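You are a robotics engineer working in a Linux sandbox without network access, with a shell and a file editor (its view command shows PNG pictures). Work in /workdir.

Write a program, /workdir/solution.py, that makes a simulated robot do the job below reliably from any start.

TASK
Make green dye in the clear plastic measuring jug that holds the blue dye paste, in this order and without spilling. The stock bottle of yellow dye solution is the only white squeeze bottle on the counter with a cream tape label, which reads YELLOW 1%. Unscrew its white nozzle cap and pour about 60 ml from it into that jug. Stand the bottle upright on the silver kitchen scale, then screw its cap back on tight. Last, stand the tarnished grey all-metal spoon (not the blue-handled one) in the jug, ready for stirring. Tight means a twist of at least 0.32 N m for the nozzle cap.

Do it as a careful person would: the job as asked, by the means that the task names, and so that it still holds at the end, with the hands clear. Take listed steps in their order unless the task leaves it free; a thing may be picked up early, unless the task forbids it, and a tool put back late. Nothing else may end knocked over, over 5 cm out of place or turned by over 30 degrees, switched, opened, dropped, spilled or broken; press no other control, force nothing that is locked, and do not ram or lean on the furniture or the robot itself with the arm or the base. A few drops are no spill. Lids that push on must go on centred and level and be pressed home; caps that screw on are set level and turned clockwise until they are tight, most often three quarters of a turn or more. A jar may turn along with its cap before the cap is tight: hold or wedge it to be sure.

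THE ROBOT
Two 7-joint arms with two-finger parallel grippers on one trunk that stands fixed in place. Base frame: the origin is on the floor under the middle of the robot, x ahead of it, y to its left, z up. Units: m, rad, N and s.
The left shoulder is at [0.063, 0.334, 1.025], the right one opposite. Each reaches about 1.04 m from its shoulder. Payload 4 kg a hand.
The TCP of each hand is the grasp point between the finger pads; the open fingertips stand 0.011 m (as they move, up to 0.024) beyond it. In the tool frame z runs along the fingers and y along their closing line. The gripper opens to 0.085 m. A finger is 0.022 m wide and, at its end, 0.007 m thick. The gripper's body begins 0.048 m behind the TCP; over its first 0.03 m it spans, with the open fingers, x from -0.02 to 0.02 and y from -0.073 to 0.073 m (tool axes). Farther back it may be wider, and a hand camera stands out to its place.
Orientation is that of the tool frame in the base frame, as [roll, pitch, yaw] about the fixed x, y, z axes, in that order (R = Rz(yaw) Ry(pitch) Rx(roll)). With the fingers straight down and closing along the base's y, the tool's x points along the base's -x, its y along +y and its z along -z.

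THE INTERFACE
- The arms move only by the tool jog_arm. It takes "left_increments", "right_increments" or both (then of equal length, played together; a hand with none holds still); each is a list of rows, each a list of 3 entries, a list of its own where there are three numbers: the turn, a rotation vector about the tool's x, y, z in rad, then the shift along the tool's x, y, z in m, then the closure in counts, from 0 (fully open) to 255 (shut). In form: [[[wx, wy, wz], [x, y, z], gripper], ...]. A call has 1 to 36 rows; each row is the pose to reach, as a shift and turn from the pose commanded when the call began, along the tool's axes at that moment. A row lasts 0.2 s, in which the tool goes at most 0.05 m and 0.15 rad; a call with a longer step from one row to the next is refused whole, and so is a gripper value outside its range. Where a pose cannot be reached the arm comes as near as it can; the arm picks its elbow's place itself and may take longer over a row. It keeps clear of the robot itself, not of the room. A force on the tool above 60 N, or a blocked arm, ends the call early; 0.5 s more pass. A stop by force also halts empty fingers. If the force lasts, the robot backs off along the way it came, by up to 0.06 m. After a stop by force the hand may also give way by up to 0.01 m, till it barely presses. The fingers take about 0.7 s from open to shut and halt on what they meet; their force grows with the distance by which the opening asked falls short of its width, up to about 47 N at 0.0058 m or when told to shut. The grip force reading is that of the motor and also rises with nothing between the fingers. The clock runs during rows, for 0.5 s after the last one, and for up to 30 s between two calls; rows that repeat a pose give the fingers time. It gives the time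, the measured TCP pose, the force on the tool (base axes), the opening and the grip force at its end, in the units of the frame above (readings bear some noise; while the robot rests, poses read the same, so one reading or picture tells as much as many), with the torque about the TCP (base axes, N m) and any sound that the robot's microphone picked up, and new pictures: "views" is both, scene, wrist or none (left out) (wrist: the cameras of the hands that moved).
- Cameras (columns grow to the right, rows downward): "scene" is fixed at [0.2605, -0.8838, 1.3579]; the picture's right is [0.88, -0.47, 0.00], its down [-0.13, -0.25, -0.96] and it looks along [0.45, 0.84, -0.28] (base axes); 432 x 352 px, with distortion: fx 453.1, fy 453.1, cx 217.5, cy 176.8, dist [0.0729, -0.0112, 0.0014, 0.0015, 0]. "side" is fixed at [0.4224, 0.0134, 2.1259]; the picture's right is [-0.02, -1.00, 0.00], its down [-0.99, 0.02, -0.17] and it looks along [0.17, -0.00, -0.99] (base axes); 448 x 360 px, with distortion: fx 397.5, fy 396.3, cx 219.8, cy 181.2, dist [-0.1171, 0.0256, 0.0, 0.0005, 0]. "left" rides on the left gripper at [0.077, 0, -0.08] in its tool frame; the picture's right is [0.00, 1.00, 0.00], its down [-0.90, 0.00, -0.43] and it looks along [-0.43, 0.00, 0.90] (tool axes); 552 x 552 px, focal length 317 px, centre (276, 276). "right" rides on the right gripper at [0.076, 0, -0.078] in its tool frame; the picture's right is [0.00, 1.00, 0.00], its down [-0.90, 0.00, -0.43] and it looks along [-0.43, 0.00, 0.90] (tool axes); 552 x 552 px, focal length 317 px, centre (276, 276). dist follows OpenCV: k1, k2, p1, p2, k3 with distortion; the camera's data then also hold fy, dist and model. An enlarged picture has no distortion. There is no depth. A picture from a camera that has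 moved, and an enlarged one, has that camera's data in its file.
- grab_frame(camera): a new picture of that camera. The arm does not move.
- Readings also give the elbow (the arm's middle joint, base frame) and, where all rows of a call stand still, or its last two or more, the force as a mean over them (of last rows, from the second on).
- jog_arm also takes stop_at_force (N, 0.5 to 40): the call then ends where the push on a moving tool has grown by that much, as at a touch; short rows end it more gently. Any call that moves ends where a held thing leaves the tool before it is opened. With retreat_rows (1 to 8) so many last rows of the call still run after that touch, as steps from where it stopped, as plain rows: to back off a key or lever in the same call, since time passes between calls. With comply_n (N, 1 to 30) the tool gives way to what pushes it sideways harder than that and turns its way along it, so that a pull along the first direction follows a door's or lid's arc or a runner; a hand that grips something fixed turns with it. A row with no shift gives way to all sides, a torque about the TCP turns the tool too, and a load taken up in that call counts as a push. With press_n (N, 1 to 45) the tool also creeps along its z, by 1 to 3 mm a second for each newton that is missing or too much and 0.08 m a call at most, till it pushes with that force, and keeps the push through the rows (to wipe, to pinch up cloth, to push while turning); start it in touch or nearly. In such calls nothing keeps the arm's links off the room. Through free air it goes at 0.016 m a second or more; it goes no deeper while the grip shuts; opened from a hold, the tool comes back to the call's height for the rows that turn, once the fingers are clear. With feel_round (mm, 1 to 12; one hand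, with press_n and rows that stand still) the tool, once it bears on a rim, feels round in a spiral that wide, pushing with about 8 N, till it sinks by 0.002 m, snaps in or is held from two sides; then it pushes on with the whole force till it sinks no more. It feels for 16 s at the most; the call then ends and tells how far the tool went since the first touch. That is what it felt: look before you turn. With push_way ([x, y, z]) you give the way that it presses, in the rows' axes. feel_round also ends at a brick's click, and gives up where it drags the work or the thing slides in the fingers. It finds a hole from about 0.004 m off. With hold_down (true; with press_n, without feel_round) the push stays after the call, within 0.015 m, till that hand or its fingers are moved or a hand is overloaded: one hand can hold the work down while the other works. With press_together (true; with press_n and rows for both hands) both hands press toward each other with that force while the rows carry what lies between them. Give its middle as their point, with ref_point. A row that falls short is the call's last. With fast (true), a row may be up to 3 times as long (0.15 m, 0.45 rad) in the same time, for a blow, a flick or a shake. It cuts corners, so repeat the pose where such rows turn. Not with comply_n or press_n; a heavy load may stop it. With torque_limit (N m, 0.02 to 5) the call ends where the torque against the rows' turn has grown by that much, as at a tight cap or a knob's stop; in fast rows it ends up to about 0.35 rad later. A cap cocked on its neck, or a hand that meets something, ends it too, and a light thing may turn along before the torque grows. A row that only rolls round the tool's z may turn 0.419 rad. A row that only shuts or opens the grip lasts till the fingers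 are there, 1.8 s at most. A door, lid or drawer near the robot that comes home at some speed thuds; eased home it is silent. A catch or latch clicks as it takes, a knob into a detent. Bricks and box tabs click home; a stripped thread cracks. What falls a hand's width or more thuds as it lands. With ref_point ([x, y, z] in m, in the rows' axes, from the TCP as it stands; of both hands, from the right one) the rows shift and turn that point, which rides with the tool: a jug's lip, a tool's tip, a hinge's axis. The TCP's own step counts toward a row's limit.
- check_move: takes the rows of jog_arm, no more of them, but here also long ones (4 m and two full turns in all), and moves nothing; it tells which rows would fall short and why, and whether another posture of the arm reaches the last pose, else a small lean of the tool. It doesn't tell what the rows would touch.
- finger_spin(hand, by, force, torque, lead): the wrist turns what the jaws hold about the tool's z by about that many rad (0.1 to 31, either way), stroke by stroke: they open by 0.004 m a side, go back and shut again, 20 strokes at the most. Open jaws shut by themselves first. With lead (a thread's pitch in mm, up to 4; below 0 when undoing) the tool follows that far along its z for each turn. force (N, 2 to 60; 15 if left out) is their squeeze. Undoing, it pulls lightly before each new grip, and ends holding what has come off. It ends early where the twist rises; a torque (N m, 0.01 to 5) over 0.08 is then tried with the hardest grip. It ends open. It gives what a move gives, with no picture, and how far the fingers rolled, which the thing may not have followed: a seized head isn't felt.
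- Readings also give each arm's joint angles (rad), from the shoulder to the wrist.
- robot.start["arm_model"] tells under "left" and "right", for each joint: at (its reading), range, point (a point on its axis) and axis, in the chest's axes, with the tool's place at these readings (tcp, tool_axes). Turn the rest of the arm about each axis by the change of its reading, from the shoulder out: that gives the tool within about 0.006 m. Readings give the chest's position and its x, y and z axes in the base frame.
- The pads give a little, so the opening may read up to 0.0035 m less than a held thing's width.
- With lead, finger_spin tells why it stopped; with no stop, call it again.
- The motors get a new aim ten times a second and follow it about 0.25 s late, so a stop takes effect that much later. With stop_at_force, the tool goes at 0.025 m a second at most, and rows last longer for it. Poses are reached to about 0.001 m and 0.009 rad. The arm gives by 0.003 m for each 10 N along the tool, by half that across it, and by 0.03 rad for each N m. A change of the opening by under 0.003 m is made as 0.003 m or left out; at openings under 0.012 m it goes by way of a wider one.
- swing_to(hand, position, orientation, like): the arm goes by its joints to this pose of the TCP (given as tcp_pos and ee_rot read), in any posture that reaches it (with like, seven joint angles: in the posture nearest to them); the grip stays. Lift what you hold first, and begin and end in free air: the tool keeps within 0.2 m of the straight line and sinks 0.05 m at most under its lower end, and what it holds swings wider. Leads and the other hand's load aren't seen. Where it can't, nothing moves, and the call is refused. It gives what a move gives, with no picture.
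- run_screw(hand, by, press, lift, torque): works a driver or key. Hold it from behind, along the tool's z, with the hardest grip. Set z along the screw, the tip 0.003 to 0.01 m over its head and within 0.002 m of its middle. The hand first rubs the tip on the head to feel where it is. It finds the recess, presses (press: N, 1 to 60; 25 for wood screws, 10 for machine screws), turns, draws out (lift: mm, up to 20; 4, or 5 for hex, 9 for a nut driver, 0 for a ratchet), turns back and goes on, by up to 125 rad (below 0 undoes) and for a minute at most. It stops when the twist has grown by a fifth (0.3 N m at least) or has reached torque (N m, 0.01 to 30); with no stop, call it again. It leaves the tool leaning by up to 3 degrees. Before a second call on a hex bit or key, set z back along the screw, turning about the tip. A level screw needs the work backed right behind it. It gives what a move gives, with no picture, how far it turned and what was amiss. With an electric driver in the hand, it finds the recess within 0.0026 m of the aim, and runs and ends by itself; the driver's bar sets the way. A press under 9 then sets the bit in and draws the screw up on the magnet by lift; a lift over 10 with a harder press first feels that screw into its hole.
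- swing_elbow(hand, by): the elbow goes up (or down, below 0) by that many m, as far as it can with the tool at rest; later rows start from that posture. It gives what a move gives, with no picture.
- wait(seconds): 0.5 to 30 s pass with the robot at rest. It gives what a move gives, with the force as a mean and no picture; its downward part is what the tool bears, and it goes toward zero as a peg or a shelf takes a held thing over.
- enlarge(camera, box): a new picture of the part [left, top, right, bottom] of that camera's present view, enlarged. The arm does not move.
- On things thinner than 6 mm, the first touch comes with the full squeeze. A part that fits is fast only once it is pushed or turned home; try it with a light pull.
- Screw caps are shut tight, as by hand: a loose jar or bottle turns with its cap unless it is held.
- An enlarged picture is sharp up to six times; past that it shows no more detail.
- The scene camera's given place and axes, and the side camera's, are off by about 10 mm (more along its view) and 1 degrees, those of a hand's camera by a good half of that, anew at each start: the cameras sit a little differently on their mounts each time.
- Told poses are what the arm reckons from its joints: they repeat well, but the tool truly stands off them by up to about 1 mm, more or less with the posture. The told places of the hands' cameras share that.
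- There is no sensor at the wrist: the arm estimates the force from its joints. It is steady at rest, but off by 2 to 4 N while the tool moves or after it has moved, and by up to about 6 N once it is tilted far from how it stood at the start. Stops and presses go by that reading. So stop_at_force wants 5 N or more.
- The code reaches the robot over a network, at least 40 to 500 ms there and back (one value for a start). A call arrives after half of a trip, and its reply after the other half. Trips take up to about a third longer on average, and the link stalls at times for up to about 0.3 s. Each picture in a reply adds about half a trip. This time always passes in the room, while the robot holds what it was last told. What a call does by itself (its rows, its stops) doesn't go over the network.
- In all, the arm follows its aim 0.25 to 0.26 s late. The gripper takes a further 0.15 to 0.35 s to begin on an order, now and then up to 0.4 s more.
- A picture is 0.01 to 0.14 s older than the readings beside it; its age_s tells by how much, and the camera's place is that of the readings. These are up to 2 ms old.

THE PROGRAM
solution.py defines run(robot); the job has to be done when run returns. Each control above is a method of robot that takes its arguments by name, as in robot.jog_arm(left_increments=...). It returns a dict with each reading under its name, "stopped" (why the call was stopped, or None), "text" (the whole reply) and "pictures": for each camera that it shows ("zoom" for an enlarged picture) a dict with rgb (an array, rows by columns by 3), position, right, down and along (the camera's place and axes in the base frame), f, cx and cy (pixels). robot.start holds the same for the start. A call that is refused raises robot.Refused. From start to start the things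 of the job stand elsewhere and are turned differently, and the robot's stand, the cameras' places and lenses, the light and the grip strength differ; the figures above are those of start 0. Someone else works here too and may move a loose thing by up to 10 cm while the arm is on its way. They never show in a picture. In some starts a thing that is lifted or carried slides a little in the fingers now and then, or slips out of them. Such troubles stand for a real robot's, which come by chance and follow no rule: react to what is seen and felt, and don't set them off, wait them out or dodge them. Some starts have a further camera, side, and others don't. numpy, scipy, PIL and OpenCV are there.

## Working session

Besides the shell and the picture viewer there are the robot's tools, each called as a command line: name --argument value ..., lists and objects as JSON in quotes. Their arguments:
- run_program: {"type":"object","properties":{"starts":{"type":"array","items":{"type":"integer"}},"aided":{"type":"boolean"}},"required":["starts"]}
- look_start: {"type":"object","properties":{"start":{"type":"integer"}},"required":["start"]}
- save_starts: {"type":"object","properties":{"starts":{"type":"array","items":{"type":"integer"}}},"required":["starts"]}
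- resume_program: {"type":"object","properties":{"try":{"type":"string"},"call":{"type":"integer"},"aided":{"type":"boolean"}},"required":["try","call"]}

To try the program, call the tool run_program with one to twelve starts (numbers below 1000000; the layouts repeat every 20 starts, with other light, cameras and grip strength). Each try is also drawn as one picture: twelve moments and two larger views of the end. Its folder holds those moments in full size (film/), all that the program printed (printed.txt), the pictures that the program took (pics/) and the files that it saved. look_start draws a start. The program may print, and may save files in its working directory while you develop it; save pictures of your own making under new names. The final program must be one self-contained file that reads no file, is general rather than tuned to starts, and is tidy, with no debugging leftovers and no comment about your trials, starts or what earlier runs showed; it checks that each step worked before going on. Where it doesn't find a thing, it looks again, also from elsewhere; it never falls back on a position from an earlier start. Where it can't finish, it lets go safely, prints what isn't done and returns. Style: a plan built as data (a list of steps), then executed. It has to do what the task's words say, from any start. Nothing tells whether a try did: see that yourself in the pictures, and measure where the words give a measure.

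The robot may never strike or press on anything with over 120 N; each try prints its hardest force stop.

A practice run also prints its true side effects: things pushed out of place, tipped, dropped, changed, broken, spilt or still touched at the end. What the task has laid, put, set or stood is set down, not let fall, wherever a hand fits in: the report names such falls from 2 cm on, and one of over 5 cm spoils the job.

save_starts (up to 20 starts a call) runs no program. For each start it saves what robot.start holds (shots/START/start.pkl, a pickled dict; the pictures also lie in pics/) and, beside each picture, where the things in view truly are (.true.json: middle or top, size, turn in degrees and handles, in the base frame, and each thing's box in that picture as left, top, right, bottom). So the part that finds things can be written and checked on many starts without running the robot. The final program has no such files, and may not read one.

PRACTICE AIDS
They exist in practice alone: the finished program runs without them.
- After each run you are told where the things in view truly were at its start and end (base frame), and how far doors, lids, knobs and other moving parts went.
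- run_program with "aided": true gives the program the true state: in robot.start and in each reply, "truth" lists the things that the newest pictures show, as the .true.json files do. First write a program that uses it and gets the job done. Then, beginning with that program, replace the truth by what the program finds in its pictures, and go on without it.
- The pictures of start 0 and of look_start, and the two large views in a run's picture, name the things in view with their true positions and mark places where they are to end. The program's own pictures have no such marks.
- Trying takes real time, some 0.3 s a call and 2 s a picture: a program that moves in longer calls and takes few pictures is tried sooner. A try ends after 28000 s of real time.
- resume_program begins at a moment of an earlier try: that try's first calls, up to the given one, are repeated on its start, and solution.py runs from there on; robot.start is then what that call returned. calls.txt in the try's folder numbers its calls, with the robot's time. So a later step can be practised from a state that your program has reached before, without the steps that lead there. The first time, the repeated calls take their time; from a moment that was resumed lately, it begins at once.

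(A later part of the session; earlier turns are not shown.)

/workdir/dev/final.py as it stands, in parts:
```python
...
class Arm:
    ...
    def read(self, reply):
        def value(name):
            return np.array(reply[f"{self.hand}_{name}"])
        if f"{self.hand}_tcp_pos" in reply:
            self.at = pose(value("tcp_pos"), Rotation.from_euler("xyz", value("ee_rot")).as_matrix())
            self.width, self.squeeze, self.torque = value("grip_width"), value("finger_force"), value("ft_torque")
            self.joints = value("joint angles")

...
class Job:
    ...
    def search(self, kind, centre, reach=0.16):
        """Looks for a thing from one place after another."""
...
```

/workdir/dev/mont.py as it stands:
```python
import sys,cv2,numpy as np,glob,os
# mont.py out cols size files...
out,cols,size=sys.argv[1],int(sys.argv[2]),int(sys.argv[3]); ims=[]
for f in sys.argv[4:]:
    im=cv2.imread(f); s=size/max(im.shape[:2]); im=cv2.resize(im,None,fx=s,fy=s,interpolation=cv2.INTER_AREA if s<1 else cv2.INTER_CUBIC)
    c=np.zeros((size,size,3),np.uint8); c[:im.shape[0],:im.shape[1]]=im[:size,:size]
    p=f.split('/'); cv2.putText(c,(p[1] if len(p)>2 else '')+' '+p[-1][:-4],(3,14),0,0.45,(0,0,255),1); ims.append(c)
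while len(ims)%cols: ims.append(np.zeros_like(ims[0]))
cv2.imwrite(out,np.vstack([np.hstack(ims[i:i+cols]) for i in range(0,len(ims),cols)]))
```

run_program --starts '[19510,558456,648983,284475,538391,338000,962469,278638,366072,563205,340648,931417]'

```text
start 19510: the program ran to its end; ended at 342 s after 163 calls; force stops 0; side effects: none; picture: runs/040_start19510/film.png
truly, at the start (base frame, m): dye stock bottle middle [0.66, -0.105, 0.981], turned 6.0 degrees; plastic measuring jug middle [0.665, 0.039, 0.956], turned -149.0 degrees; kitchen scale pan top [0.748, -0.3, 0.918], turned -90.0 degrees; tarnished spoon middle [0.644, 0.469, 0.904], turned -63.0 degrees; mixing jug top [0.65, 0.03, 0.904], turned -149.0 degrees; nozzle cap middle [0.66, -0.105, 1.068], turned 6.0 degrees; ringed tablespoon measure middle [0.698, 0.094, 0.905], turned 166.0 degrees
truly, at the end (base frame, m): dye stock bottle middle [0.742, -0.303, 0.999], turned -43.0 degrees; plastic measuring jug middle [0.665, 0.039, 0.956], turned -149.0 degrees; kitchen scale pan top [0.748, -0.3, 0.918], turned -90.0 degrees; tarnished spoon middle [0.655, 0.009, 0.979], turned 104.0 degrees; mixing jug top [0.65, 0.03, 0.904], turned -149.0 degrees; nozzle cap middle [0.742, -0.303, 1.086], turned 22.0 degrees; kitchen scale tare button middle [0.644, -0.355, 0.919], slid to -0.0 (shut 0.0, open 0.002); ringed tablespoon measure middle [0.698, 0.094, 0.905], turned 166.0 degrees; blue-handled spoon middle [0.662, 0.255, 0.906], turned 73.0 degrees; kitchen scale middle [0.73, -0.3, 0.909], turned -90.0 degrees; teaspoon measure middle [0.732, 0.115, 0.902], turned 97.0 degrees; spoon ring middle [0.753, 0.092, 0.912], turned to -0.0 degrees (shut -40.0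, open 40.0); eighth-teaspoon measure middle [0.803, 0.11, 0.903], turned to -0.0 degrees (shut -70.0, open 70.0); half-teaspoon measure middle [0.811, 0.037, 0.902], turned 40.0 degrees
truly, parts that move: kitchen scale tare button slides from 0 (shut) to 2 (open) mm: -0 at the start, -0 to -0 on the way, -0 at the end; dial turns from 0 (shut) to 355 (open) degrees: 0 at the start, 0 to 0 on the way, 0 at the end; eighth-teaspoon measure turns from -70 (shut) to 70 (open) degrees: -0 at the start, -0 to -0 on the way, -0 at the end; spoon ring turns from -40 (shut) to 40 (open) degrees: -0 at the start, -0 to -0 on the way, -0 at the end
find the bottle, jug, scale and spoon
take hold of the stock bottle
unscrew its cap
pour 60 ml into the jug
the bottle held 172 ml and now holds 114 ml
stand the bottle on the scale
screw its cap on tight
let go of the bottle
pick up the grey spoon
stand the spoon in the jug
take the hands clear
done, with about 58 ml poured

start 558456: the program ran to its end; ended at 339 s after 163 calls; force stops 0; side effects: none; picture: runs/040_start558456/film.png
truly, at the start (base frame, m): dye stock bottle middle [0.665, -0.163, 0.981], turned 173.0 degrees; plastic measuring jug middle [0.665, -0.011, 0.956], turned -149.0 degrees; kitchen scale pan top [0.748, -0.35, 0.918], turned -90.0 degrees; tarnished spoon middle [0.66, 0.378, 0.904], turned -90.0 degrees; mixing jug top [0.65, -0.02, 0.904], turned -149.0 degrees; nozzle cap middle [0.665, -0.163, 1.068], turned 173.0 degrees; blue-handled spoon middle [0.662, 0.205, 0.906], turned 73.0 degrees
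truly, at the end (base frame, m): dye stock bottle middle [0.739, -0.345, 0.999], turned 123.0 degrees; plastic measuring jug middle [0.665, -0.011, 0.956], turned -149.0 degrees; kitchen scale pan top [0.748, -0.35, 0.918], turned -90.0 degrees; tarnished spoon middle [0.655, -0.041, 0.979], turned 104.0 degrees; mixing jug top [0.65, -0.02, 0.904], turned -149.0 degrees; nozzle cap middle [0.739, -0.345, 1.086], turned -174.0 degrees; blue-handled spoon middle [0.662, 0.205, 0.906], turned 73.0 degrees; ringed tablespoon measure middle [0.698, 0.044, 0.905], turned 166.0 degrees; kitchen scale tare button middle [0.644, -0.405, 0.919], slid to -0.0 (shut 0.0, open 0.002); teaspoon measure middle [0.732, 0.065, 0.902], turned 97.0 degrees; kitchen scale middle [0.73, -0.35, 0.909], turned -90.0 degrees; spoon ring middle [0.753, 0.042, 0.912], turned to -0.0 degrees (shut -40.0, open 40.0); eighth-teaspoon measure middle [0.803, 0.06, 0.903], turned to -0.0 degrees (shut -70.0, open 70.0); half-teaspoon measure middle [0.811, -0.013, 0.902], turned 40.0 degrees
truly, parts that move: kitchen scale tare button slides from 0 (shut) to 2 (open) mm: -0 at the start, -0 to -0 on the way, -0 at the end; dial turns from 0 (shut) to 355 (open) degrees: 0 at the start, 0 to 0 on the way, 0 at the end; eighth-teaspoon measure turns from -70 (shut) to 70 (open) degrees: -0 at the start, -0 to -0 on the way, -0 at the end; spoon ring turns from -40 (shut) to 40 (open) degrees: -0 at the start, -0 to -0 on the way, -0 at the end
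find the bottle, jug, scale and spoon
take hold of the stock bottle
unscrew its cap
pour 60 ml into the jug
the bottle held 133 ml and now holds 78 ml
stand the bottle on the scale
screw its cap on tight
let go of the bottle
pick up the grey spoon
stand the spoon in the jug
take the hands clear
done, with about 54 ml poured

start 648983: the program ran to its end; ended at 352 s after 169 calls; force stops 0; side effects: none; picture: runs/040_start648983/film.png
truly, at the start (base frame, m): dye stock bottle middle [0.592, -0.205, 0.981], turned 165.0 degrees; plastic measuring jug middle [0.565, -0.011, 0.956], turned -149.0 degrees; kitchen scale pan top [0.648, -0.35, 0.918], turned -90.0 degrees; tarnished spoon middle [0.56, 0.378, 0.904], turned -90.0 degrees; mixing jug top [0.55, -0.02, 0.904], turned -149.0 degrees; nozzle cap middle [0.592, -0.205, 1.068], turned 165.0 degrees; ringed tablespoon measure middle [0.598, 0.044, 0.905], turned 166.0 degrees; blue-handled spoon middle [0.562, 0.205, 0.906], turned 73.0 degrees; teaspoon measure middle [0.632, 0.065, 0.902], turned 97.0 degrees; kitchen scale tare button middle [0.544, -0.405, 0.919], slid to -0.0 (shut 0.0, open 0.002)
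truly, at the end (base frame, m): dye stock bottle middle [0.64, -0.352, 0.999], turned 132.0 degrees; plastic measuring jug middle [0.565, -0.011, 0.956], turned -149.0 degrees; kitchen scale pan top [0.648, -0.35, 0.918], turned -90.0 degrees; tarnished spoon middle [0.555, -0.041, 0.979], turned 104.0 degrees; mixing jug top [0.55, -0.02, 0.904], turned -149.0 degrees; nozzle cap middle [0.64, -0.352, 1.086], turned -180.0 degrees; ringed tablespoon measure middle [0.598, 0.044, 0.905], turned 166.0 degrees; blue-handled spoon middle [0.562, 0.205, 0.906], turned 73.0 degrees; teaspoon measure middle [0.632, 0.065, 0.902], turned 97.0 degrees; spoon ring middle [0.653, 0.042, 0.912], turned to -0.0 degrees (shut -40.0, open 40.0); kitchen scale tare button middle [0.544, -0.405, 0.919], slid to -0.0 (shut 0.0, open 0.002); eighth-teaspoon measure middle [0.703, 0.06, 0.903], turned to -0.0 degrees (shut -70.0, open 70.0); kitchen scale middle [0.63, -0.35, 0.909], turned -90.0 degrees; half-teaspoon measure middle [0.711, -0.013, 0.902], turned 40.0 degrees; squeeze bottle middle [0.801, 0.181, 0.981], turned -70.0 degrees; glass measuring cup middle [0.694, 0.362, 0.943], turned -50.0 degrees
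truly, parts that move: kitchen scale tare button slides from 0 (shut) to 2 (open) mm: -0 at the start, -0 to -0 on the way, -0 at the end; dial turns from 0 (shut) to 355 (open) degrees: 0 at the start, 0 to 0 on the way, 0 at the end; spoon ring turns from -40 (shut) to 40 (open) degrees: -0 at the start, -0 to -0 on the way, -0 at the end; eighth-teaspoon measure turns from -70 (shut) to 70 (open) degrees: -0 at the start, -0 to -0 on the way, -0 at the end
find the bottle, jug, scale and spoon
take hold of the stock bottle
unscrew its cap
pour 60 ml into the jug
the bottle held 134 ml and now holds 74 ml
stand the bottle on the scale
screw its cap on tight
let go of the bottle
pick up the grey spoon
stand the spoon in the jug
take the hands clear
done, with about 60 ml poured

start 284475: the program ran to its end; ended at 347 s after 163 calls; force stops 0; side effects: none; picture: runs/040_start284475/film.png
truly, at the start (base frame, m): dye stock bottle middle [0.661, -0.188, 0.981], turned 67.0 degrees; plastic measuring jug middle [0.615, -0.011, 0.956], turned -149.0 degrees; kitchen scale pan top [0.698, -0.35, 0.918], turned -90.0 degrees; tarnished spoon middle [0.609, 0.463, 0.904], turned 97.0 degrees; mixing jug top [0.6, -0.02, 0.904], turned -149.0 degrees; nozzle cap middle [0.661, -0.188, 1.068], turned 67.0 degrees; blue-handled spoon middle [0.612, 0.205, 0.906], turned 73.0 degrees; ringed tablespoon measure middle [0.648, 0.044, 0.905], turned 166.0 degrees; teaspoon measure middle [0.682, 0.065, 0.902], turned 97.0 degrees
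truly, at the end (base frame, m): dye stock bottle middle [0.686, -0.351, 0.999], turned 32.0 degrees; plastic measuring jug middle [0.615, -0.011, 0.956], turned -149.0 degrees; kitchen scale pan top [0.698, -0.35, 0.918], turned -90.0 degrees; tarnished spoon middle [0.604, -0.042, 0.979], turned 105.0 degrees; mixing jug top [0.6, -0.02, 0.904], turned -149.0 degrees; nozzle cap middle [0.686, -0.351, 1.086], turned 79.0 degrees; ringed tablespoon measure middle [0.648, 0.044, 0.905], turned 166.0 degrees; blue-handled spoon middle [0.612, 0.205, 0.906], turned 73.0 degrees; kitchen scale tare button middle [0.594, -0.405, 0.919], slid to -0.0 (shut 0.0, open 0.002); teaspoon measure middle [0.682, 0.065, 0.902], turned 97.0 degrees; spoon ring middle [0.703, 0.042, 0.912], turned to -0.0 degrees (shut -40.0, open 40.0); kitchen scale middle [0.68, -0.35, 0.909], turned -90.0 degrees; eighth-teaspoon measure middle [0.753, 0.06, 0.903], turned to -0.0 degrees (shut -70.0, open 70.0); half-teaspoon measure middle [0.761, -0.013, 0.902], turned 40.0 degrees; squeeze bottle middle [0.851, 0.181, 0.981], turned -70.0 degrees; glass measuring cup middle [0.744, 0.362, 0.943], turned -50.0 degrees
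truly, parts that move: kitchen scale tare button slides from 0 (shut) to 2 (open) mm: -0 at the start, -0 to -0 on the way, -0 at the end; dial turns from 0 (shut) to 355 (open) degrees: 0 at the start, 0 to 0 on the way, 0 at the end; spoon ring turns from -40 (shut) to 40 (open) degrees: -0 at the start, -0 to -0 on the way, -0 at the end; eighth-teaspoon measure turns from -70 (shut) to 70 (open) degrees: -0 at the start, -0 to -0 on the way, -0 at the end
find the bottle, jug, scale and spoon
take hold of the stock bottle
unscrew its cap
pour 60 ml into the jug
the bottle held 170 ml and now holds 111 ml
stand the bottle on the scale
screw its cap on tight
let go of the bottle
pick up the grey spoon
stand the spoon in the jug
take the hands clear
done, with about 60 ml poured

start 538391: the program ran to its end; ended at 427 s after 163 calls; force stops 0; side effects: none; picture: runs/040_start538391/film.png
truly, at the start (base frame, m): dye stock bottle middle [0.588, -0.154, 0.981], turned 143.0 degrees; plastic measuring jug middle [0.615, -0.011, 0.956], turned -149.0 degrees; kitchen scale pan top [0.698, -0.35, 0.918], turned -90.0 degrees; tarnished spoon middle [0.61, 0.378, 0.904], turned -90.0 degrees; mixing jug top [0.6, -0.02, 0.904], turned -149.0 degrees; nozzle cap middle [0.588, -0.154, 1.068], turned 143.0 degrees; blue-handled spoon middle [0.612, 0.205, 0.906], turned 73.0 degrees; ringed tablespoon measure middle [0.648, 0.044, 0.905], turned 166.0 degrees
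truly, at the end (base frame, m): dye stock bottle middle [0.687, -0.35, 0.999], turned 64.0 degrees; plastic measuring jug middle [0.615, -0.011, 0.956], turned -149.0 degrees; kitchen scale pan top [0.698, -0.35, 0.918], turned -90.0 degrees; tarnished spoon middle [0.605, -0.041, 0.979], turned 105.0 degrees; mixing jug top [0.6, -0.02, 0.904], turned -149.0 degrees; nozzle cap middle [0.687, -0.35, 1.086], turned 152.0 degrees; ringed tablespoon measure middle [0.648, 0.044, 0.905], turned 166.0 degrees; blue-handled spoon middle [0.612, 0.205, 0.906], turned 73.0 degrees; kitchen scale tare button middle [0.594, -0.405, 0.919], slid to -0.0 (shut 0.0, open 0.002); teaspoon measure middle [0.682, 0.065, 0.902], turned 97.0 degrees; spoon ring middle [0.703, 0.042, 0.912], turned to -0.0 degrees (shut -40.0, open 40.0); kitchen scale middle [0.68, -0.35, 0.909], turned -90.0 degrees; eighth-teaspoon measure middle [0.753, 0.06, 0.903], turned to -0.0 degrees (shut -70.0, open 70.0); half-teaspoon measure middle [0.761, -0.013, 0.902], turned 40.0 degrees; squeeze bottle middle [0.851, 0.181, 0.981], turned -70.0 degrees; glass measuring cup middle [0.744, 0.362, 0.943], turned -50.0 degrees
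truly, parts that move: kitchen scale tare button slides from 0 (shut) to 2 (open) mm: -0 at the start, -0 to -0 on the way, -0 at the end; dial turns from 0 (shut) to 355 (open) degrees: 0 at the start, 0 to 0 on the way, 0 at the end; spoon ring turns from -40 (shut) to 40 (open) degrees: -0 at the start, -0 to -0 on the way, -0 at the end; eighth-teaspoon measure turns from -70 (shut) to 70 (open) degrees: -0 at the start, -0 to -0 on the way, -0 at the end
find the bottle, jug, scale and spoon
take hold of the stock bottle
unscrew its cap
pour 60 ml into the jug
the bottle held 165 ml and now holds 106 ml
stand the bottle on the scale
screw its cap on tight
let go of the bottle
pick up the grey spoon
stand the spoon in the jug
take the hands clear
done, with about 60 ml poured

start 338000: the program ran to its end; ended at 343 s after 163 calls; force stops 0; side effects: none; picture: runs/040_start338000/film.png
truly, at the start (base frame, m): dye stock bottle middle [0.744, -0.221, 0.981], turned -11.0 degrees; plastic measuring jug middle [0.665, -0.011, 0.956], turned -149.0 degrees; kitchen scale pan top [0.748, -0.35, 0.918], turned -90.0 degrees; tarnished spoon middle [0.665, 0.417, 0.904], turned -87.0 degrees; mixing jug top [0.65, -0.02, 0.904], turned -149.0 degrees; blue-handled spoon middle [0.662, 0.205, 0.906], turned 73.0 degrees
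truly, at the end (base frame, m): dye stock bottle middle [0.741, -0.352, 0.999], turned -42.0 degrees; plastic measuring jug middle [0.665, -0.011, 0.956], turned -149.0 degrees; kitchen scale pan top [0.748, -0.35, 0.918], turned -90.0 degrees; tarnished spoon middle [0.655, -0.041, 0.979], turned 105.0 degrees; mixing jug top [0.65, -0.02, 0.904], turned -149.0 degrees; nozzle cap middle [0.741, -0.352, 1.086], turned 5.0 degrees; blue-handled spoon middle [0.662, 0.205, 0.906], turned 73.0 degrees; ringed tablespoon measure middle [0.698, 0.044, 0.905], turned 166.0 degrees; kitchen scale tare button middle [0.644, -0.405, 0.919], slid to -0.0 (shut 0.0, open 0.002); teaspoon measure middle [0.732, 0.065, 0.902], turned 97.0 degrees; kitchen scale middle [0.73, -0.35, 0.909], turned -90.0 degrees; spoon ring middle [0.753, 0.042, 0.912], turned to -0.0 degrees (shut -40.0, open 40.0); eighth-teaspoon measure middle [0.803, 0.06, 0.903], turned to -0.0 degrees (shut -70.0, open 70.0); half-teaspoon measure middle [0.811, -0.013, 0.902], turned 40.0 degrees
truly, parts that move: kitchen scale tare button slides from 0 (shut) to 2 (open) mm: -0 at the start, -0 to -0 on the way, -0 at the end; dial turns from 0 (shut) to 355 (open) degrees: 0 at the start, 0 to 0 on the way, 0 at the end; eighth-teaspoon measure turns from -70 (shut) to 70 (open) degrees: -0 at the start, -0 to -0 on the way, -0 at the end; spoon ring turns from -40 (shut) to 40 (open) degrees: -0 at the start, -0 to -0 on the way, -0 at the end
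find the bottle, jug, scale and spoon
take hold of the stock bottle
unscrew its cap
pour 60 ml into the jug
the bottle held 156 ml and now holds 98 ml
stand the bottle on the scale
screw its cap on tight
let go of the bottle
pick up the grey spoon
stand the spoon in the jug
take the hands clear
done, with about 59 ml poured

start 962469: the program ran to its end; ended at 385 s after 163 calls; force stops 0; side effects: none; picture: runs/040_start962469/film.png
truly, at the start (base frame, m): dye stock bottle middle [0.586, -0.207, 0.981], turned -16.0 degrees; plastic measuring jug middle [0.615, -0.011, 0.956], turned -149.0 degrees; kitchen scale pan top [0.698, -0.35, 0.918], turned -90.0 degrees; tarnished spoon middle [0.592, 0.442, 0.904], turned -85.0 degrees; mixing jug top [0.6, -0.02, 0.904], turned -149.0 degrees; nozzle cap middle [0.586, -0.207, 1.068], turned -16.0 degrees; blue-handled spoon middle [0.612, 0.205, 0.906], turned 73.0 degrees; ringed tablespoon measure middle [0.648, 0.044, 0.905], turned 166.0 degrees
truly, at the end (base frame, m): dye stock bottle middle [0.685, -0.347, 0.999], turned -56.0 degrees; plastic measuring jug middle [0.615, -0.011, 0.956], turned -149.0 degrees; kitchen scale pan top [0.698, -0.35, 0.918], turned -90.0 degrees; tarnished spoon middle [0.606, -0.041, 0.979], turned 105.0 degrees; mixing jug top [0.6, -0.02, 0.904], turned -149.0 degrees; nozzle cap middle [0.685, -0.347, 1.086], turned -11.0 degrees; ringed tablespoon measure middle [0.648, 0.044, 0.905], turned 166.0 degrees; blue-handled spoon middle [0.612, 0.205, 0.906], turned 73.0 degrees; kitchen scale tare button middle [0.594, -0.405, 0.919], slid to -0.0 (shut 0.0, open 0.002); teaspoon measure middle [0.682, 0.065, 0.902], turned 97.0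 degrees; spoon ring middle [0.703, 0.042, 0.912], turned to -0.0 degrees (shut -40.0, open 40.0); kitchen scale middle [0.68, -0.35, 0.909], turned -90.0 degrees; eighth-teaspoon measure middle [0.753, 0.06, 0.903], turned to -0.0 degrees (shut -70.0, open 70.0); half-teaspoon measure middle [0.761, -0.013, 0.902], turned 40.0 degrees; squeeze bottle middle [0.851, 0.181, 0.981], turned -70.0 degrees; glass measuring cup middle [0.744, 0.362, 0.943], turned -50.0 degrees
truly, parts that move: kitchen scale tare button slides from 0 (shut) to 2 (open) mm: -0 at the start, -0 to -0 on the way, -0 at the end; dial turns from 0 (shut) to 355 (open) degrees: 0 at the start, 0 to 0 on the way, 0 at the end; spoon ring turns from -40 (shut) to 40 (open) degrees: -0 at the start, -0 to -0 on the way, -0 at the end; eighth-teaspoon measure turns from -70 (shut) to 70 (open) degrees: -0 at the start, -0 to -0 on the way, -0 at the end
find the bottle, jug, scale and spoon
take hold of the stock bottle
unscrew its cap
pour 60 ml into the jug
the bottle held 126 ml and now holds 63 ml
stand the bottle on the scale
screw its cap on tight
let go of the bottle
pick up the grey spoon
stand the spoon in the jug
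take the hands clear
done, with about 62 ml poured

start 278638: the program ran to its end; ended at 414 s after 163 calls; force stops 0; side effects: none; picture: runs/040_start278638/film.png
truly, at the start (base frame, m): dye stock bottle middle [0.668, -0.175, 0.981], turned 73.0 degrees; plastic measuring jug middle [0.615, -0.011, 0.956], turned -149.0 degrees; kitchen scale pan top [0.698, -0.35, 0.918], turned -90.0 degrees; tarnished spoon middle [0.631, 0.446, 0.904], turned -98.0 degrees; mixing jug top [0.6, -0.02, 0.904], turned -149.0 degrees; nozzle cap middle [0.668, -0.175, 1.068], turned 73.0 degrees; blue-handled spoon middle [0.612, 0.205, 0.906], turned 73.0 degrees
truly, at the end (base frame, m): dye stock bottle middle [0.688, -0.352, 0.999], turned 28.0 degrees; plastic measuring jug middle [0.615, -0.011, 0.956], turned -149.0 degrees; kitchen scale pan top [0.698, -0.35, 0.918], turned -90.0 degrees; tarnished spoon middle [0.605, -0.041, 0.979], turned 104.0 degrees; mixing jug top [0.6, -0.02, 0.904], turned -149.0 degrees; nozzle cap middle [0.688, -0.352, 1.086], turned 86.0 degrees; ringed tablespoon measure middle [0.648, 0.044, 0.905], turned 166.0 degrees; blue-handled spoon middle [0.612, 0.205, 0.906], turned 73.0 degrees; kitchen scale tare button middle [0.594, -0.405, 0.919], slid to -0.0 (shut 0.0, open 0.002); teaspoon measure middle [0.682, 0.065, 0.902], turned 97.0 degrees; spoon ring middle [0.703, 0.042, 0.912], turned to -0.0 degrees (shut -40.0, open 40.0); kitchen scale middle [0.68, -0.35, 0.909], turned -90.0 degrees; eighth-teaspoon measure middle [0.753, 0.06, 0.903], turned to -0.0 degrees (shut -70.0, open 70.0); half-teaspoon measure middle [0.761, -0.013, 0.902], turned 40.0 degrees; squeeze bottle middle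 [0.851, 0.181, 0.981], turned -70.0 degrees; glass measuring cup middle [0.744, 0.362, 0.943], turned -50.0 degrees
truly, parts that move: kitchen scale tare button slides from 0 (shut) to 2 (open) mm: -0 at the start, -0 to -0 on the way, -0 at the end; dial turns from 0 (shut) to 355 (open) degrees: 0 at the start, 0 to 0 on the way, 0 at the end; spoon ring turns from -40 (shut) to 40 (open) degrees: -0 at the start, -0 to -0 on the way, -0 at the end; eighth-teaspoon measure turns from -70 (shut) to 70 (open) degrees: -0 at the start, -0 to -0 on the way, -0 at the end
find the bottle, jug, scale and spoon
take hold of the stock bottle
unscrew its cap
pour 60 ml into the jug
the bottle held 140 ml and now holds 78 ml
stand the bottle on the scale
screw its cap on tight
let go of the bottle
pick up the grey spoon
stand the spoon in the jug
take the hands clear
done, with about 61 ml poured

start 366072: the program ran to its end; ended at 346 s after 163 calls; force stops 0; side effects: none; picture: runs/040_start366072/film.png
truly, at the start (base frame, m): dye stock bottle middle [0.67, -0.195, 0.981], turned -20.0 degrees; plastic measuring jug middle [0.615, -0.011, 0.956], turned -149.0 degrees; kitchen scale pan top [0.698, -0.35, 0.918], turned -90.0 degrees; tarnished spoon middle [0.61, 0.378, 0.904], turned -90.0 degrees; mixing jug top [0.6, -0.02, 0.904], turned -149.0 degrees; nozzle cap middle [0.67, -0.195, 1.068], turned -20.0 degrees; blue-handled spoon middle [0.612, 0.205, 0.906], turned 73.0 degrees; ringed tablespoon measure middle [0.648, 0.044, 0.905], turned 166.0 degrees
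truly, at the end (base frame, m): dye stock bottle middle [0.688, -0.349, 0.999], turned -58.0 degrees; plastic measuring jug middle [0.615, -0.011, 0.956], turned -149.0 degrees; kitchen scale pan top [0.698, -0.35, 0.918], turned -90.0 degrees; tarnished spoon middle [0.605, -0.041, 0.979], turned 104.0 degrees; mixing jug top [0.6, -0.02, 0.904], turned -149.0 degrees; nozzle cap middle [0.688, -0.349, 1.086], turned -8.0 degrees; ringed tablespoon measure middle [0.648, 0.044, 0.905], turned 166.0 degrees; blue-handled spoon middle [0.612, 0.205, 0.906], turned 73.0 degrees; kitchen scale tare button middle [0.594, -0.405, 0.919], slid to -0.0 (shut 0.0, open 0.002); teaspoon measure middle [0.682, 0.065, 0.902], turned 97.0 degrees; spoon ring middle [0.703, 0.042, 0.912], turned to -0.0 degrees (shut -40.0, open 40.0); kitchen scale middle [0.68, -0.35, 0.909], turned -90.0 degrees; eighth-teaspoon measure middle [0.753, 0.06, 0.903], turned to -0.0 degrees (shut -70.0, open 70.0); half-teaspoon measure middle [0.761, -0.013, 0.902], turned 40.0 degrees; squeeze bottle middle [0.851, 0.181, 0.981], turned -70.0 degrees; glass measuring cup middle [0.744, 0.362, 0.943], turned -50.0 degrees
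truly, parts that move: kitchen scale tare button slides from 0 (shut) to 2 (open) mm: -0 at the start, -0 to -0 on the way, -0 at the end; dial turns from 0 (shut) to 355 (open) degrees: 0 at the start, 0 to 0 on the way, 0 at the end; spoon ring turns from -40 (shut) to 40 (open) degrees: -0 at the start, -0 to -0 on the way, -0 at the end; eighth-teaspoon measure turns from -70 (shut) to 70 (open) degrees: -0 at the start, -0 to -0 on the way, -0 at the end
find the bottle, jug, scale and spoon
take hold of the stock bottle
unscrew its cap
pour 60 ml into the jug
the bottle held 126 ml and now holds 68 ml
stand the bottle on the scale
screw its cap on tight
let go of the bottle
pick up the grey spoon
stand the spoon in the jug
take the hands clear
done, with about 59 ml poured

start 563205: the program ran to its end; ended at 359 s after 163 calls; force stops 0; side effects: none; picture: runs/040_start563205/film.png
truly, at the start (base frame, m): dye stock bottle middle [0.707, -0.204, 0.981], turned 115.0 degrees; plastic measuring jug middle [0.665, -0.011, 0.956], turned -149.0 degrees; kitchen scale pan top [0.748, -0.35, 0.918], turned -90.0 degrees; tarnished spoon middle [0.66, 0.378, 0.904], turned -90.0 degrees; mixing jug top [0.65, -0.02, 0.904], turned -149.0 degrees; nozzle cap middle [0.707, -0.204, 1.068], turned 115.0 degrees; blue-handled spoon middle [0.662, 0.205, 0.906], turned 73.0 degrees; ringed tablespoon measure middle [0.698, 0.044, 0.905], turned 166.0 degrees
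truly, at the end (base frame, m): dye stock bottle middle [0.737, -0.349, 0.999], turned 84.0 degrees; plastic measuring jug middle [0.665, -0.011, 0.956], turned -149.0 degrees; kitchen scale pan top [0.748, -0.35, 0.918], turned -90.0 degrees; tarnished spoon middle [0.655, -0.044, 0.98], turned 105.0 degrees; mixing jug top [0.65, -0.02, 0.904], turned -149.0 degrees; nozzle cap middle [0.737, -0.349, 1.086], turned 132.0 degrees; blue-handled spoon middle [0.662, 0.205, 0.906], turned 73.0 degrees; ringed tablespoon measure middle [0.698, 0.044, 0.905], turned 166.0 degrees; kitchen scale tare button middle [0.644, -0.405, 0.919], slid to -0.0 (shut 0.0, open 0.002); teaspoon measure middle [0.732, 0.065, 0.902], turned 97.0 degrees; kitchen scale middle [0.73, -0.35, 0.909], turned -90.0 degrees; spoon ring middle [0.753, 0.042, 0.912], turned to -0.0 degrees (shut -40.0, open 40.0); eighth-teaspoon measure middle [0.803, 0.06, 0.903], turned to -0.0 degrees (shut -70.0, open 70.0); half-teaspoon measure middle [0.811, -0.013, 0.902], turned 40.0 degrees
truly, parts that move: kitchen scale tare button slides from 0 (shut) to 2 (open) mm: -0 at the start, -0 to -0 on the way, -0 at the end; dial turns from 0 (shut) to 355 (open) degrees: 0 at the start, 0 to 0 on the way, 0 at the end; eighth-teaspoon measure turns from -70 (shut) to 70 (open) degrees: -0 at the start, -0 to -0 on the way, -0 at the end; spoon ring turns from -40 (shut) to 40 (open) degrees: -0 at the start, -0 to -0 on the way, -0 at the end
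find the bottle, jug, scale and spoon
take hold of the stock bottle
unscrew its cap
pour 60 ml into the jug
the bottle held 126 ml and now holds 66 ml
stand the bottle on the scale
screw its cap on tight
let go of the bottle
pick up the grey spoon
stand the spoon in the jug
take the hands clear
done, with about 60 ml poured

start 340648: the program ran to its end; ended at 353 s after 163 calls; force stops 0; side effects: none; picture: runs/040_start340648/film.png
truly, at the start (base frame, m): dye stock bottle middle [0.741, -0.2, 0.981], turned -177.0 degrees; plastic measuring jug middle [0.665, -0.011, 0.956], turned -149.0 degrees; kitchen scale pan top [0.748, -0.35, 0.918], turned -90.0 degrees; tarnished spoon middle [0.646, 0.448, 0.904], turned 80.0 degrees; mixing jug top [0.65, -0.02, 0.904], turned -149.0 degrees; blue-handled spoon middle [0.662, 0.205, 0.906], turned 73.0 degrees; ringed tablespoon measure middle [0.698, 0.044, 0.905], turned 166.0 degrees
truly, at the end (base frame, m): dye stock bottle middle [0.74, -0.346, 0.999], turned 152.0 degrees; plastic measuring jug middle [0.665, -0.011, 0.956], turned -149.0 degrees; kitchen scale pan top [0.748, -0.35, 0.918], turned -90.0 degrees; tarnished spoon middle [0.659, -0.04, 0.979], turned 105.0 degrees; mixing jug top [0.65, -0.02, 0.904], turned -149.0 degrees; nozzle cap middle [0.74, -0.346, 1.086], turned -165.0 degrees; blue-handled spoon middle [0.662, 0.205, 0.906], turned 73.0 degrees; ringed tablespoon measure middle [0.698, 0.044, 0.905], turned 166.0 degrees; kitchen scale tare button middle [0.644, -0.405, 0.919], slid to -0.0 (shut 0.0, open 0.002); teaspoon measure middle [0.732, 0.065, 0.902], turned 97.0 degrees; kitchen scale middle [0.73, -0.35, 0.909], turned -90.0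 degrees; spoon ring middle [0.753, 0.042, 0.912], turned to -0.0 degrees (shut -40.0, open 40.0); eighth-teaspoon measure middle [0.803, 0.06, 0.903], turned to -0.0 degrees (shut -70.0, open 70.0); half-teaspoon measure middle [0.811, -0.013, 0.902], turned 40.0 degrees
truly, parts that move: kitchen scale tare button slides from 0 (shut) to 2 (open) mm: -0 at the start, -0 to -0 on the way, -0 at the end; dial turns from 0 (shut) to 355 (open) degrees: 0 at the start, 0 to 0 on the way, 0 at the end; spoon ring turns from -40 (shut) to 40 (open) degrees: -0 at the start, -0 to -0 on the way, -0 at the end; eighth-teaspoon measure turns from -70 (shut) to 70 (open) degrees: -0 at the start, -0 to -0 on the way, -0 at the end
find the bottle, jug, scale and spoon
take hold of the stock bottle
unscrew its cap
pour 60 ml into the jug
the bottle held 152 ml and now holds 90 ml
stand the bottle on the scale
screw its cap on tight
let go of the bottle
pick up the grey spoon
stand the spoon in the jug
take the hands clear
done, with about 62 ml poured

start 931417: the program ran to its end; ended at 338 s after 163 calls; force stops 0; side effects: none; picture: runs/040_start931417/film.png
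truly, at the start (base frame, m): dye stock bottle middle [0.724, -0.183, 0.981], turned 38.0 degrees; plastic measuring jug middle [0.615, -0.011, 0.956], turned -149.0 degrees; kitchen scale pan top [0.698, -0.35, 0.918], turned -90.0 degrees; tarnished spoon middle [0.622, 0.455, 0.904], turned 94.0 degrees; mixing jug top [0.6, -0.02, 0.904], turned -149.0 degrees; blue-handled spoon middle [0.612, 0.205, 0.906], turned 73.0 degrees; ringed tablespoon measure middle [0.648, 0.044, 0.905], turned 166.0 degrees; nozzle cap middle [0.723, -0.183, 1.068], turned 38.0 degrees
truly, at the end (base frame, m): dye stock bottle middle [0.686, -0.351, 0.999], turned 1.0 degrees; plastic measuring jug middle [0.615, -0.011, 0.956], turned -149.0 degrees; kitchen scale pan top [0.698, -0.35, 0.918], turned -90.0 degrees; tarnished spoon middle [0.605, -0.041, 0.979], turned 103.0 degrees; mixing jug top [0.6, -0.02, 0.904], turned -149.0 degrees; nozzle cap middle [0.686, -0.351, 1.086], turned 58.0 degrees; ringed tablespoon measure middle [0.648, 0.044, 0.905], turned 166.0 degrees; blue-handled spoon middle [0.612, 0.205, 0.906], turned 73.0 degrees; kitchen scale tare button middle [0.594, -0.405, 0.919], slid to -0.0 (shut 0.0, open 0.002); teaspoon measure middle [0.682, 0.065, 0.902], turned 97.0 degrees; spoon ring middle [0.703, 0.042, 0.912], turned to -0.0 degrees (shut -40.0, open 40.0); kitchen scale middle [0.68, -0.35, 0.909], turned -90.0 degrees; eighth-teaspoon measure middle [0.753, 0.06, 0.903], turned to -0.0 degrees (shut -70.0, open 70.0); half-teaspoon measure middle [0.761, -0.013, 0.902], turned 40.0 degrees; squeeze bottle middle [0.851, 0.181, 0.981], turned -70.0 degrees; glass measuring cup middle [0.744, 0.362, 0.943], turned -50.0 degrees
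truly, parts that move: dial turns from 0 (shut) to 355 (open) degrees: 0 at the start, 0 to 0 on the way, 0 at the end; kitchen scale tare button slides from 0 (shut) to 2 (open) mm: -0 at the start, -0 to -0 on the way, -0 at the end; spoon ring turns from -40 (shut) to 40 (open) degrees: -0 at the start, -0 to -0 on the way, -0 at the end; eighth-teaspoon measure turns from -70 (shut) to 70 (open) degrees: -0 at the start, -0 to -0 on the way, -0 at the end
find the bottle, jug, scale and spoon
take hold of the stock bottle
unscrew its cap
pour 60 ml into the jug
the bottle held 160 ml and now holds 103 ml
stand the bottle on the scale
screw its cap on tight
let go of the bottle
pick up the grey spoon
stand the spoon in the jug
take the hands clear
done, with about 58 ml poured
```

View /workdir/runs/040_start558456/film.png

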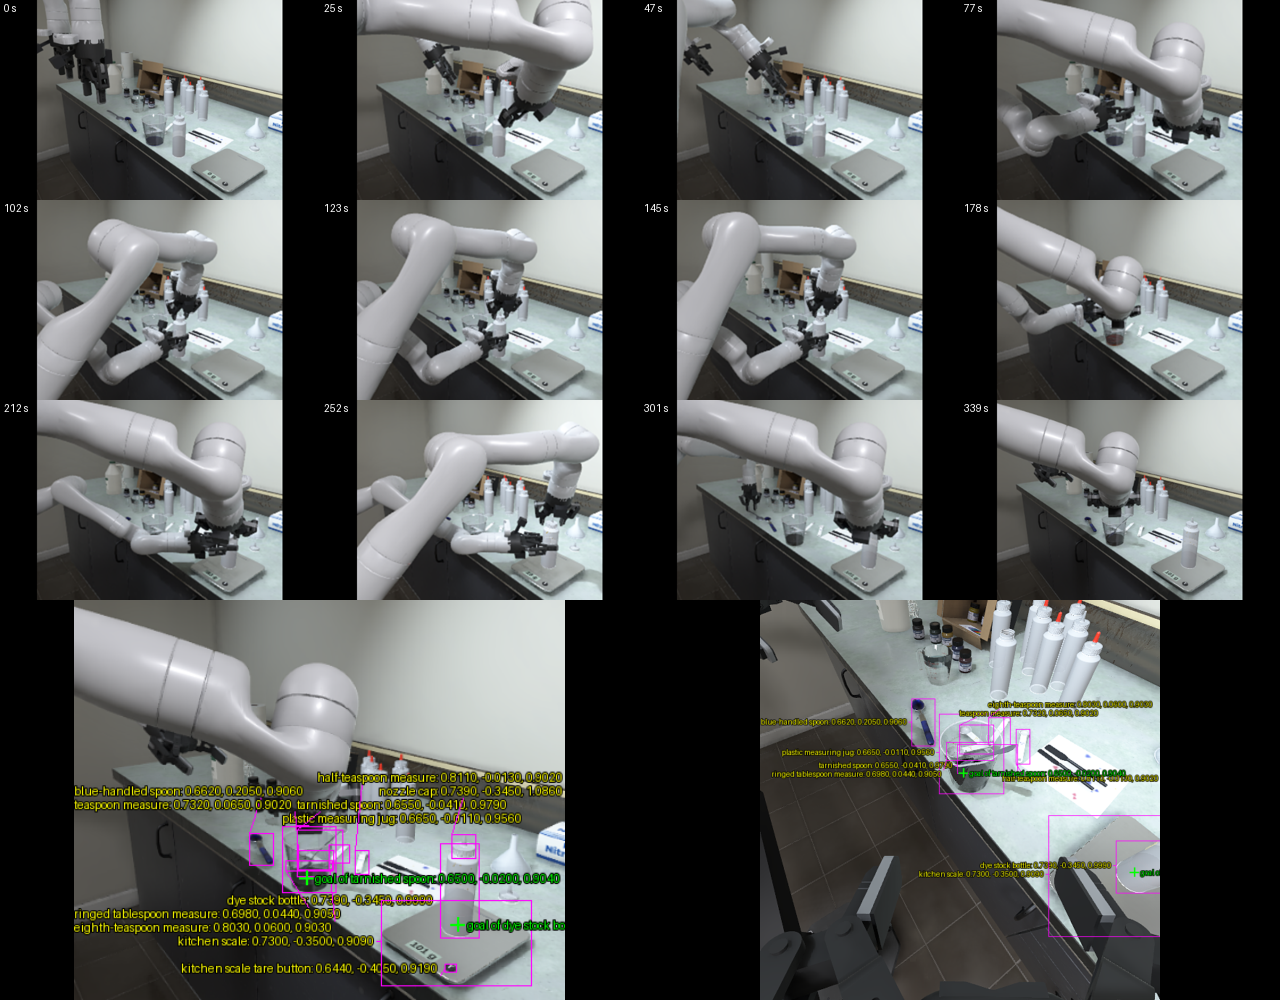

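```bash
cd /workdir; ls runs/040_start558456/pics/*.png | xargs -n1 basename | tr '\n' ' '; echo; ls runs/040_start558456/film; grep -h "held .* ml and" runs/0[2-4]*/printed.txt runs/0[2-4]*/lines.txt | sed -E 's/.*held ([0-9]+) ml and now holds ([0-9]+).*/\1 \2/' | awk '{print $1-$2}' | sort -n | uniq -c | tr '\n' ';'; echo; grep -H "poured .* lag" runs/0[1-4]*/lines.txt | awk '{print $1, $(NF-6), $(NF-4), $(NF-2), $NF}' | sort -k2 -n | awk '{printf "%s %s %s %s\n",$2,$3,$4,$5}' | tr '\n' ';'
```

```text
000_left.png 000_right.png 000_scene.png 000_side.png 002_right.png 005_right.png 008_left.png 011_left.png 014_left.png 016_left.png 019_left.png 022_right.png 024_right.png 027_right.png 033_left.png 035_left.png 039_left.png 043_right.png 073_right.png 077_left.png 081_left.png 083_left.png 085_right.png 089_left.png 091_left.png 092_right.png 098_left.png 101_right.png 103_left.png 105_left.png 106_right.png 109_left.png 114_left.png 118_left.png 121_right.png 126_left.png 152_left.png 158_left.png 163_left.png 165_left.png 173_right.png 177_right.png 178_left.png 179_right.png 181_left.png 182_right.png 184_left.png 185_right.png 189_left.png 190_right.png 
00_0s.png
01_25s.png
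02_47s.png
03_77s.png
04_102s.png
05_123s.png
06_145s.png
07_178s.png
08_212s.png
09_252s.png
10_301s.png
11_339s.png
      1 48;      1 52;      1 54;      3 55;      4 56;     13 57;     17 58;     11 59;     21 60;      7 61;     16 62;      6 63;      3 64;      1 65;      2 66;
51.4 43.8 7.5 13.00;51.4 45.3 6.1 24.21;124.0 65.0 59.0 2.42;126.0 69.0 57.0 2.43;128.5 69.5 59.0 2.36;129.0 70.5 58.5 2.46;130.0 74.0 56.0 2.52;130.5 70.5 60.0 2.35;131.0 74.0 57.0 2.52;132.0 73.5 58.5 2.35;132.5 74.0 58.5 2.40;133.0 73.5 59.5 2.24;133.5 76.5 57.0 2.53;133.5 73.5 60.0 2.36;134.0 74.0 60.0 2.52;135.5 80.5 55.0 2.57;136.0 74.5 61.5 2.40;137.5 82.0 55.5 2.60;137.5 74.0 63.5 2.12;138.0 77.0 61.0 2.01;138.0 82.0 56.0 2.43;138.5 77.0 61.5 2.24;140.0 82.0 58.0 2.60;141.5 83.0 58.5 2.36;142.0 76.0 66.0 2.02;145.0 84.0 61.0 2.39;145.5 83.0 62.5 2.30;145.5 85.5 60.0 2.25;145.5 84.0 61.5 2.11;147.0 90.0 57.0 2.56;149.0 88.5 60.5 2.19;149.0 92.0 57.0 2.52;149.5 89.0 60.5 2.35;150.5 93.0 57.5 2.44;151.0 89.0 62.0 2.23;151.0 94.0 57.0 2.42;151.0 92.0 59.0 2.41;151.0 93.5 57.5 2.38;151.5 89.0 62.5 2.30;151.5 93.5 58.0 2.38;152.0 93.0 59.0 2.56;152.0 94.5 57.5 2.47;152.0 95.0 57.0 2.51;152.5 104.5 48.0 3.52;152.5 90.0 62.5 3.25;152.5 100.0 52.5 2.99;152.5 90.5 62.0 2.61;153.5 94.0 59.5 2.31;153.5 92.5 61.0 2.28;155.0 95.0 60.0 2.29;155.0 89.0 66.0 1.95;156.0 93.0 63.0 2.22;157.0 102.3 54.7 2.63;157.5 96.0 61.5 2.32;158.4 96.2 62.2 2.17;158.4 95.7 62.7 2.30;160.0 100.5 59.5 2.46;161.5 100.5 61.0 2.46;161.5 100.5 61.0 2.23;163.1 108.0 55.2 2.53;164.5 103.0 61.5 2.18;165.5 105.0 60.5 2.18;165.5 106.5 59.0 2.39;166.0 106.0 60.0 2.23;166.0 104.0 62.0 2.04;167.0 109.5 57.5 2.55;167.0 108.0 59.0 2.47;168.0 106.5 61.5 2.33;169.0 106.5 62.5 1.99;169.5 107.5 62.0 2.19;169.5 109.5 60.0 2.21;169.5 110.5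 59.0 2.36;169.5 111.5 58.0 2.57;170.0 108.5 61.5 2.17;170.0 111.5 58.5 2.57;170.5 110.0 60.5 2.14;171.0 112.0 59.0 2.50;172.0 110.5 61.5 2.19;172.0 109.0 63.0 2.16;172.5 111.5 61.0 2.45;172.5 112.0 60.5 2.33;173.0 113.0 60.0 2.30;173.5 113.5 60.0 2.35;175.0 113.5 61.5 2.24;176.0 116.5 59.5 2.34;176.0 112.5 63.5 2.14;176.0 116.5 59.5 2.51;176.5 113.5 63.0 2.24;177.0 117.0 60.0 2.50;177.0 117.5 59.5 2.32;177.0 119.5 57.5 2.51;177.0 117.0 60.0 2.39;177.0 117.0 60.0 2.39;177.0 118.0 59.0 2.48;
```

```bash
cd /workdir; python - <<'EOF'
import cv2,glob,numpy as np,re
ims=[];ends=[]
for d in sorted(glob.glob('runs/040_*')):
    f=cv2.imread(d+'/film.png'); t=re.search(r'held (\d+) ml and now holds (\d+)',open(d+'/printed.txt').read())
    a=cv2.imread(sorted(glob.glob(d+'/film/*'))[-1]); h,w=a.shape[:2]
    c=cv2.resize(a[int(h*.45):,int(w*.3):],(600,384),interpolation=cv2.INTER_CUBIC)
    cv2.putText(c,f'{d[14:]} {t[1]}->{t[2]} ml',(5,20),0,.7,(0,255,255),2); ims.append(c)
cv2.imwrite('/tmp/m1.png',np.vstack([np.hstack(ims[i:i+3]) for i in range(0,12,3)])); print(a.shape)
EOF
cd dev; python mont.py /tmp/m2.png 4 420 $(for d in /workdir/runs/040_*; do ls $d/pics/*_left.png | awk -F/ '{n=substr($NF,1,3)+0; if (n>140) print}' | head -1; done)
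```

```text
(400, 640, 3)
```

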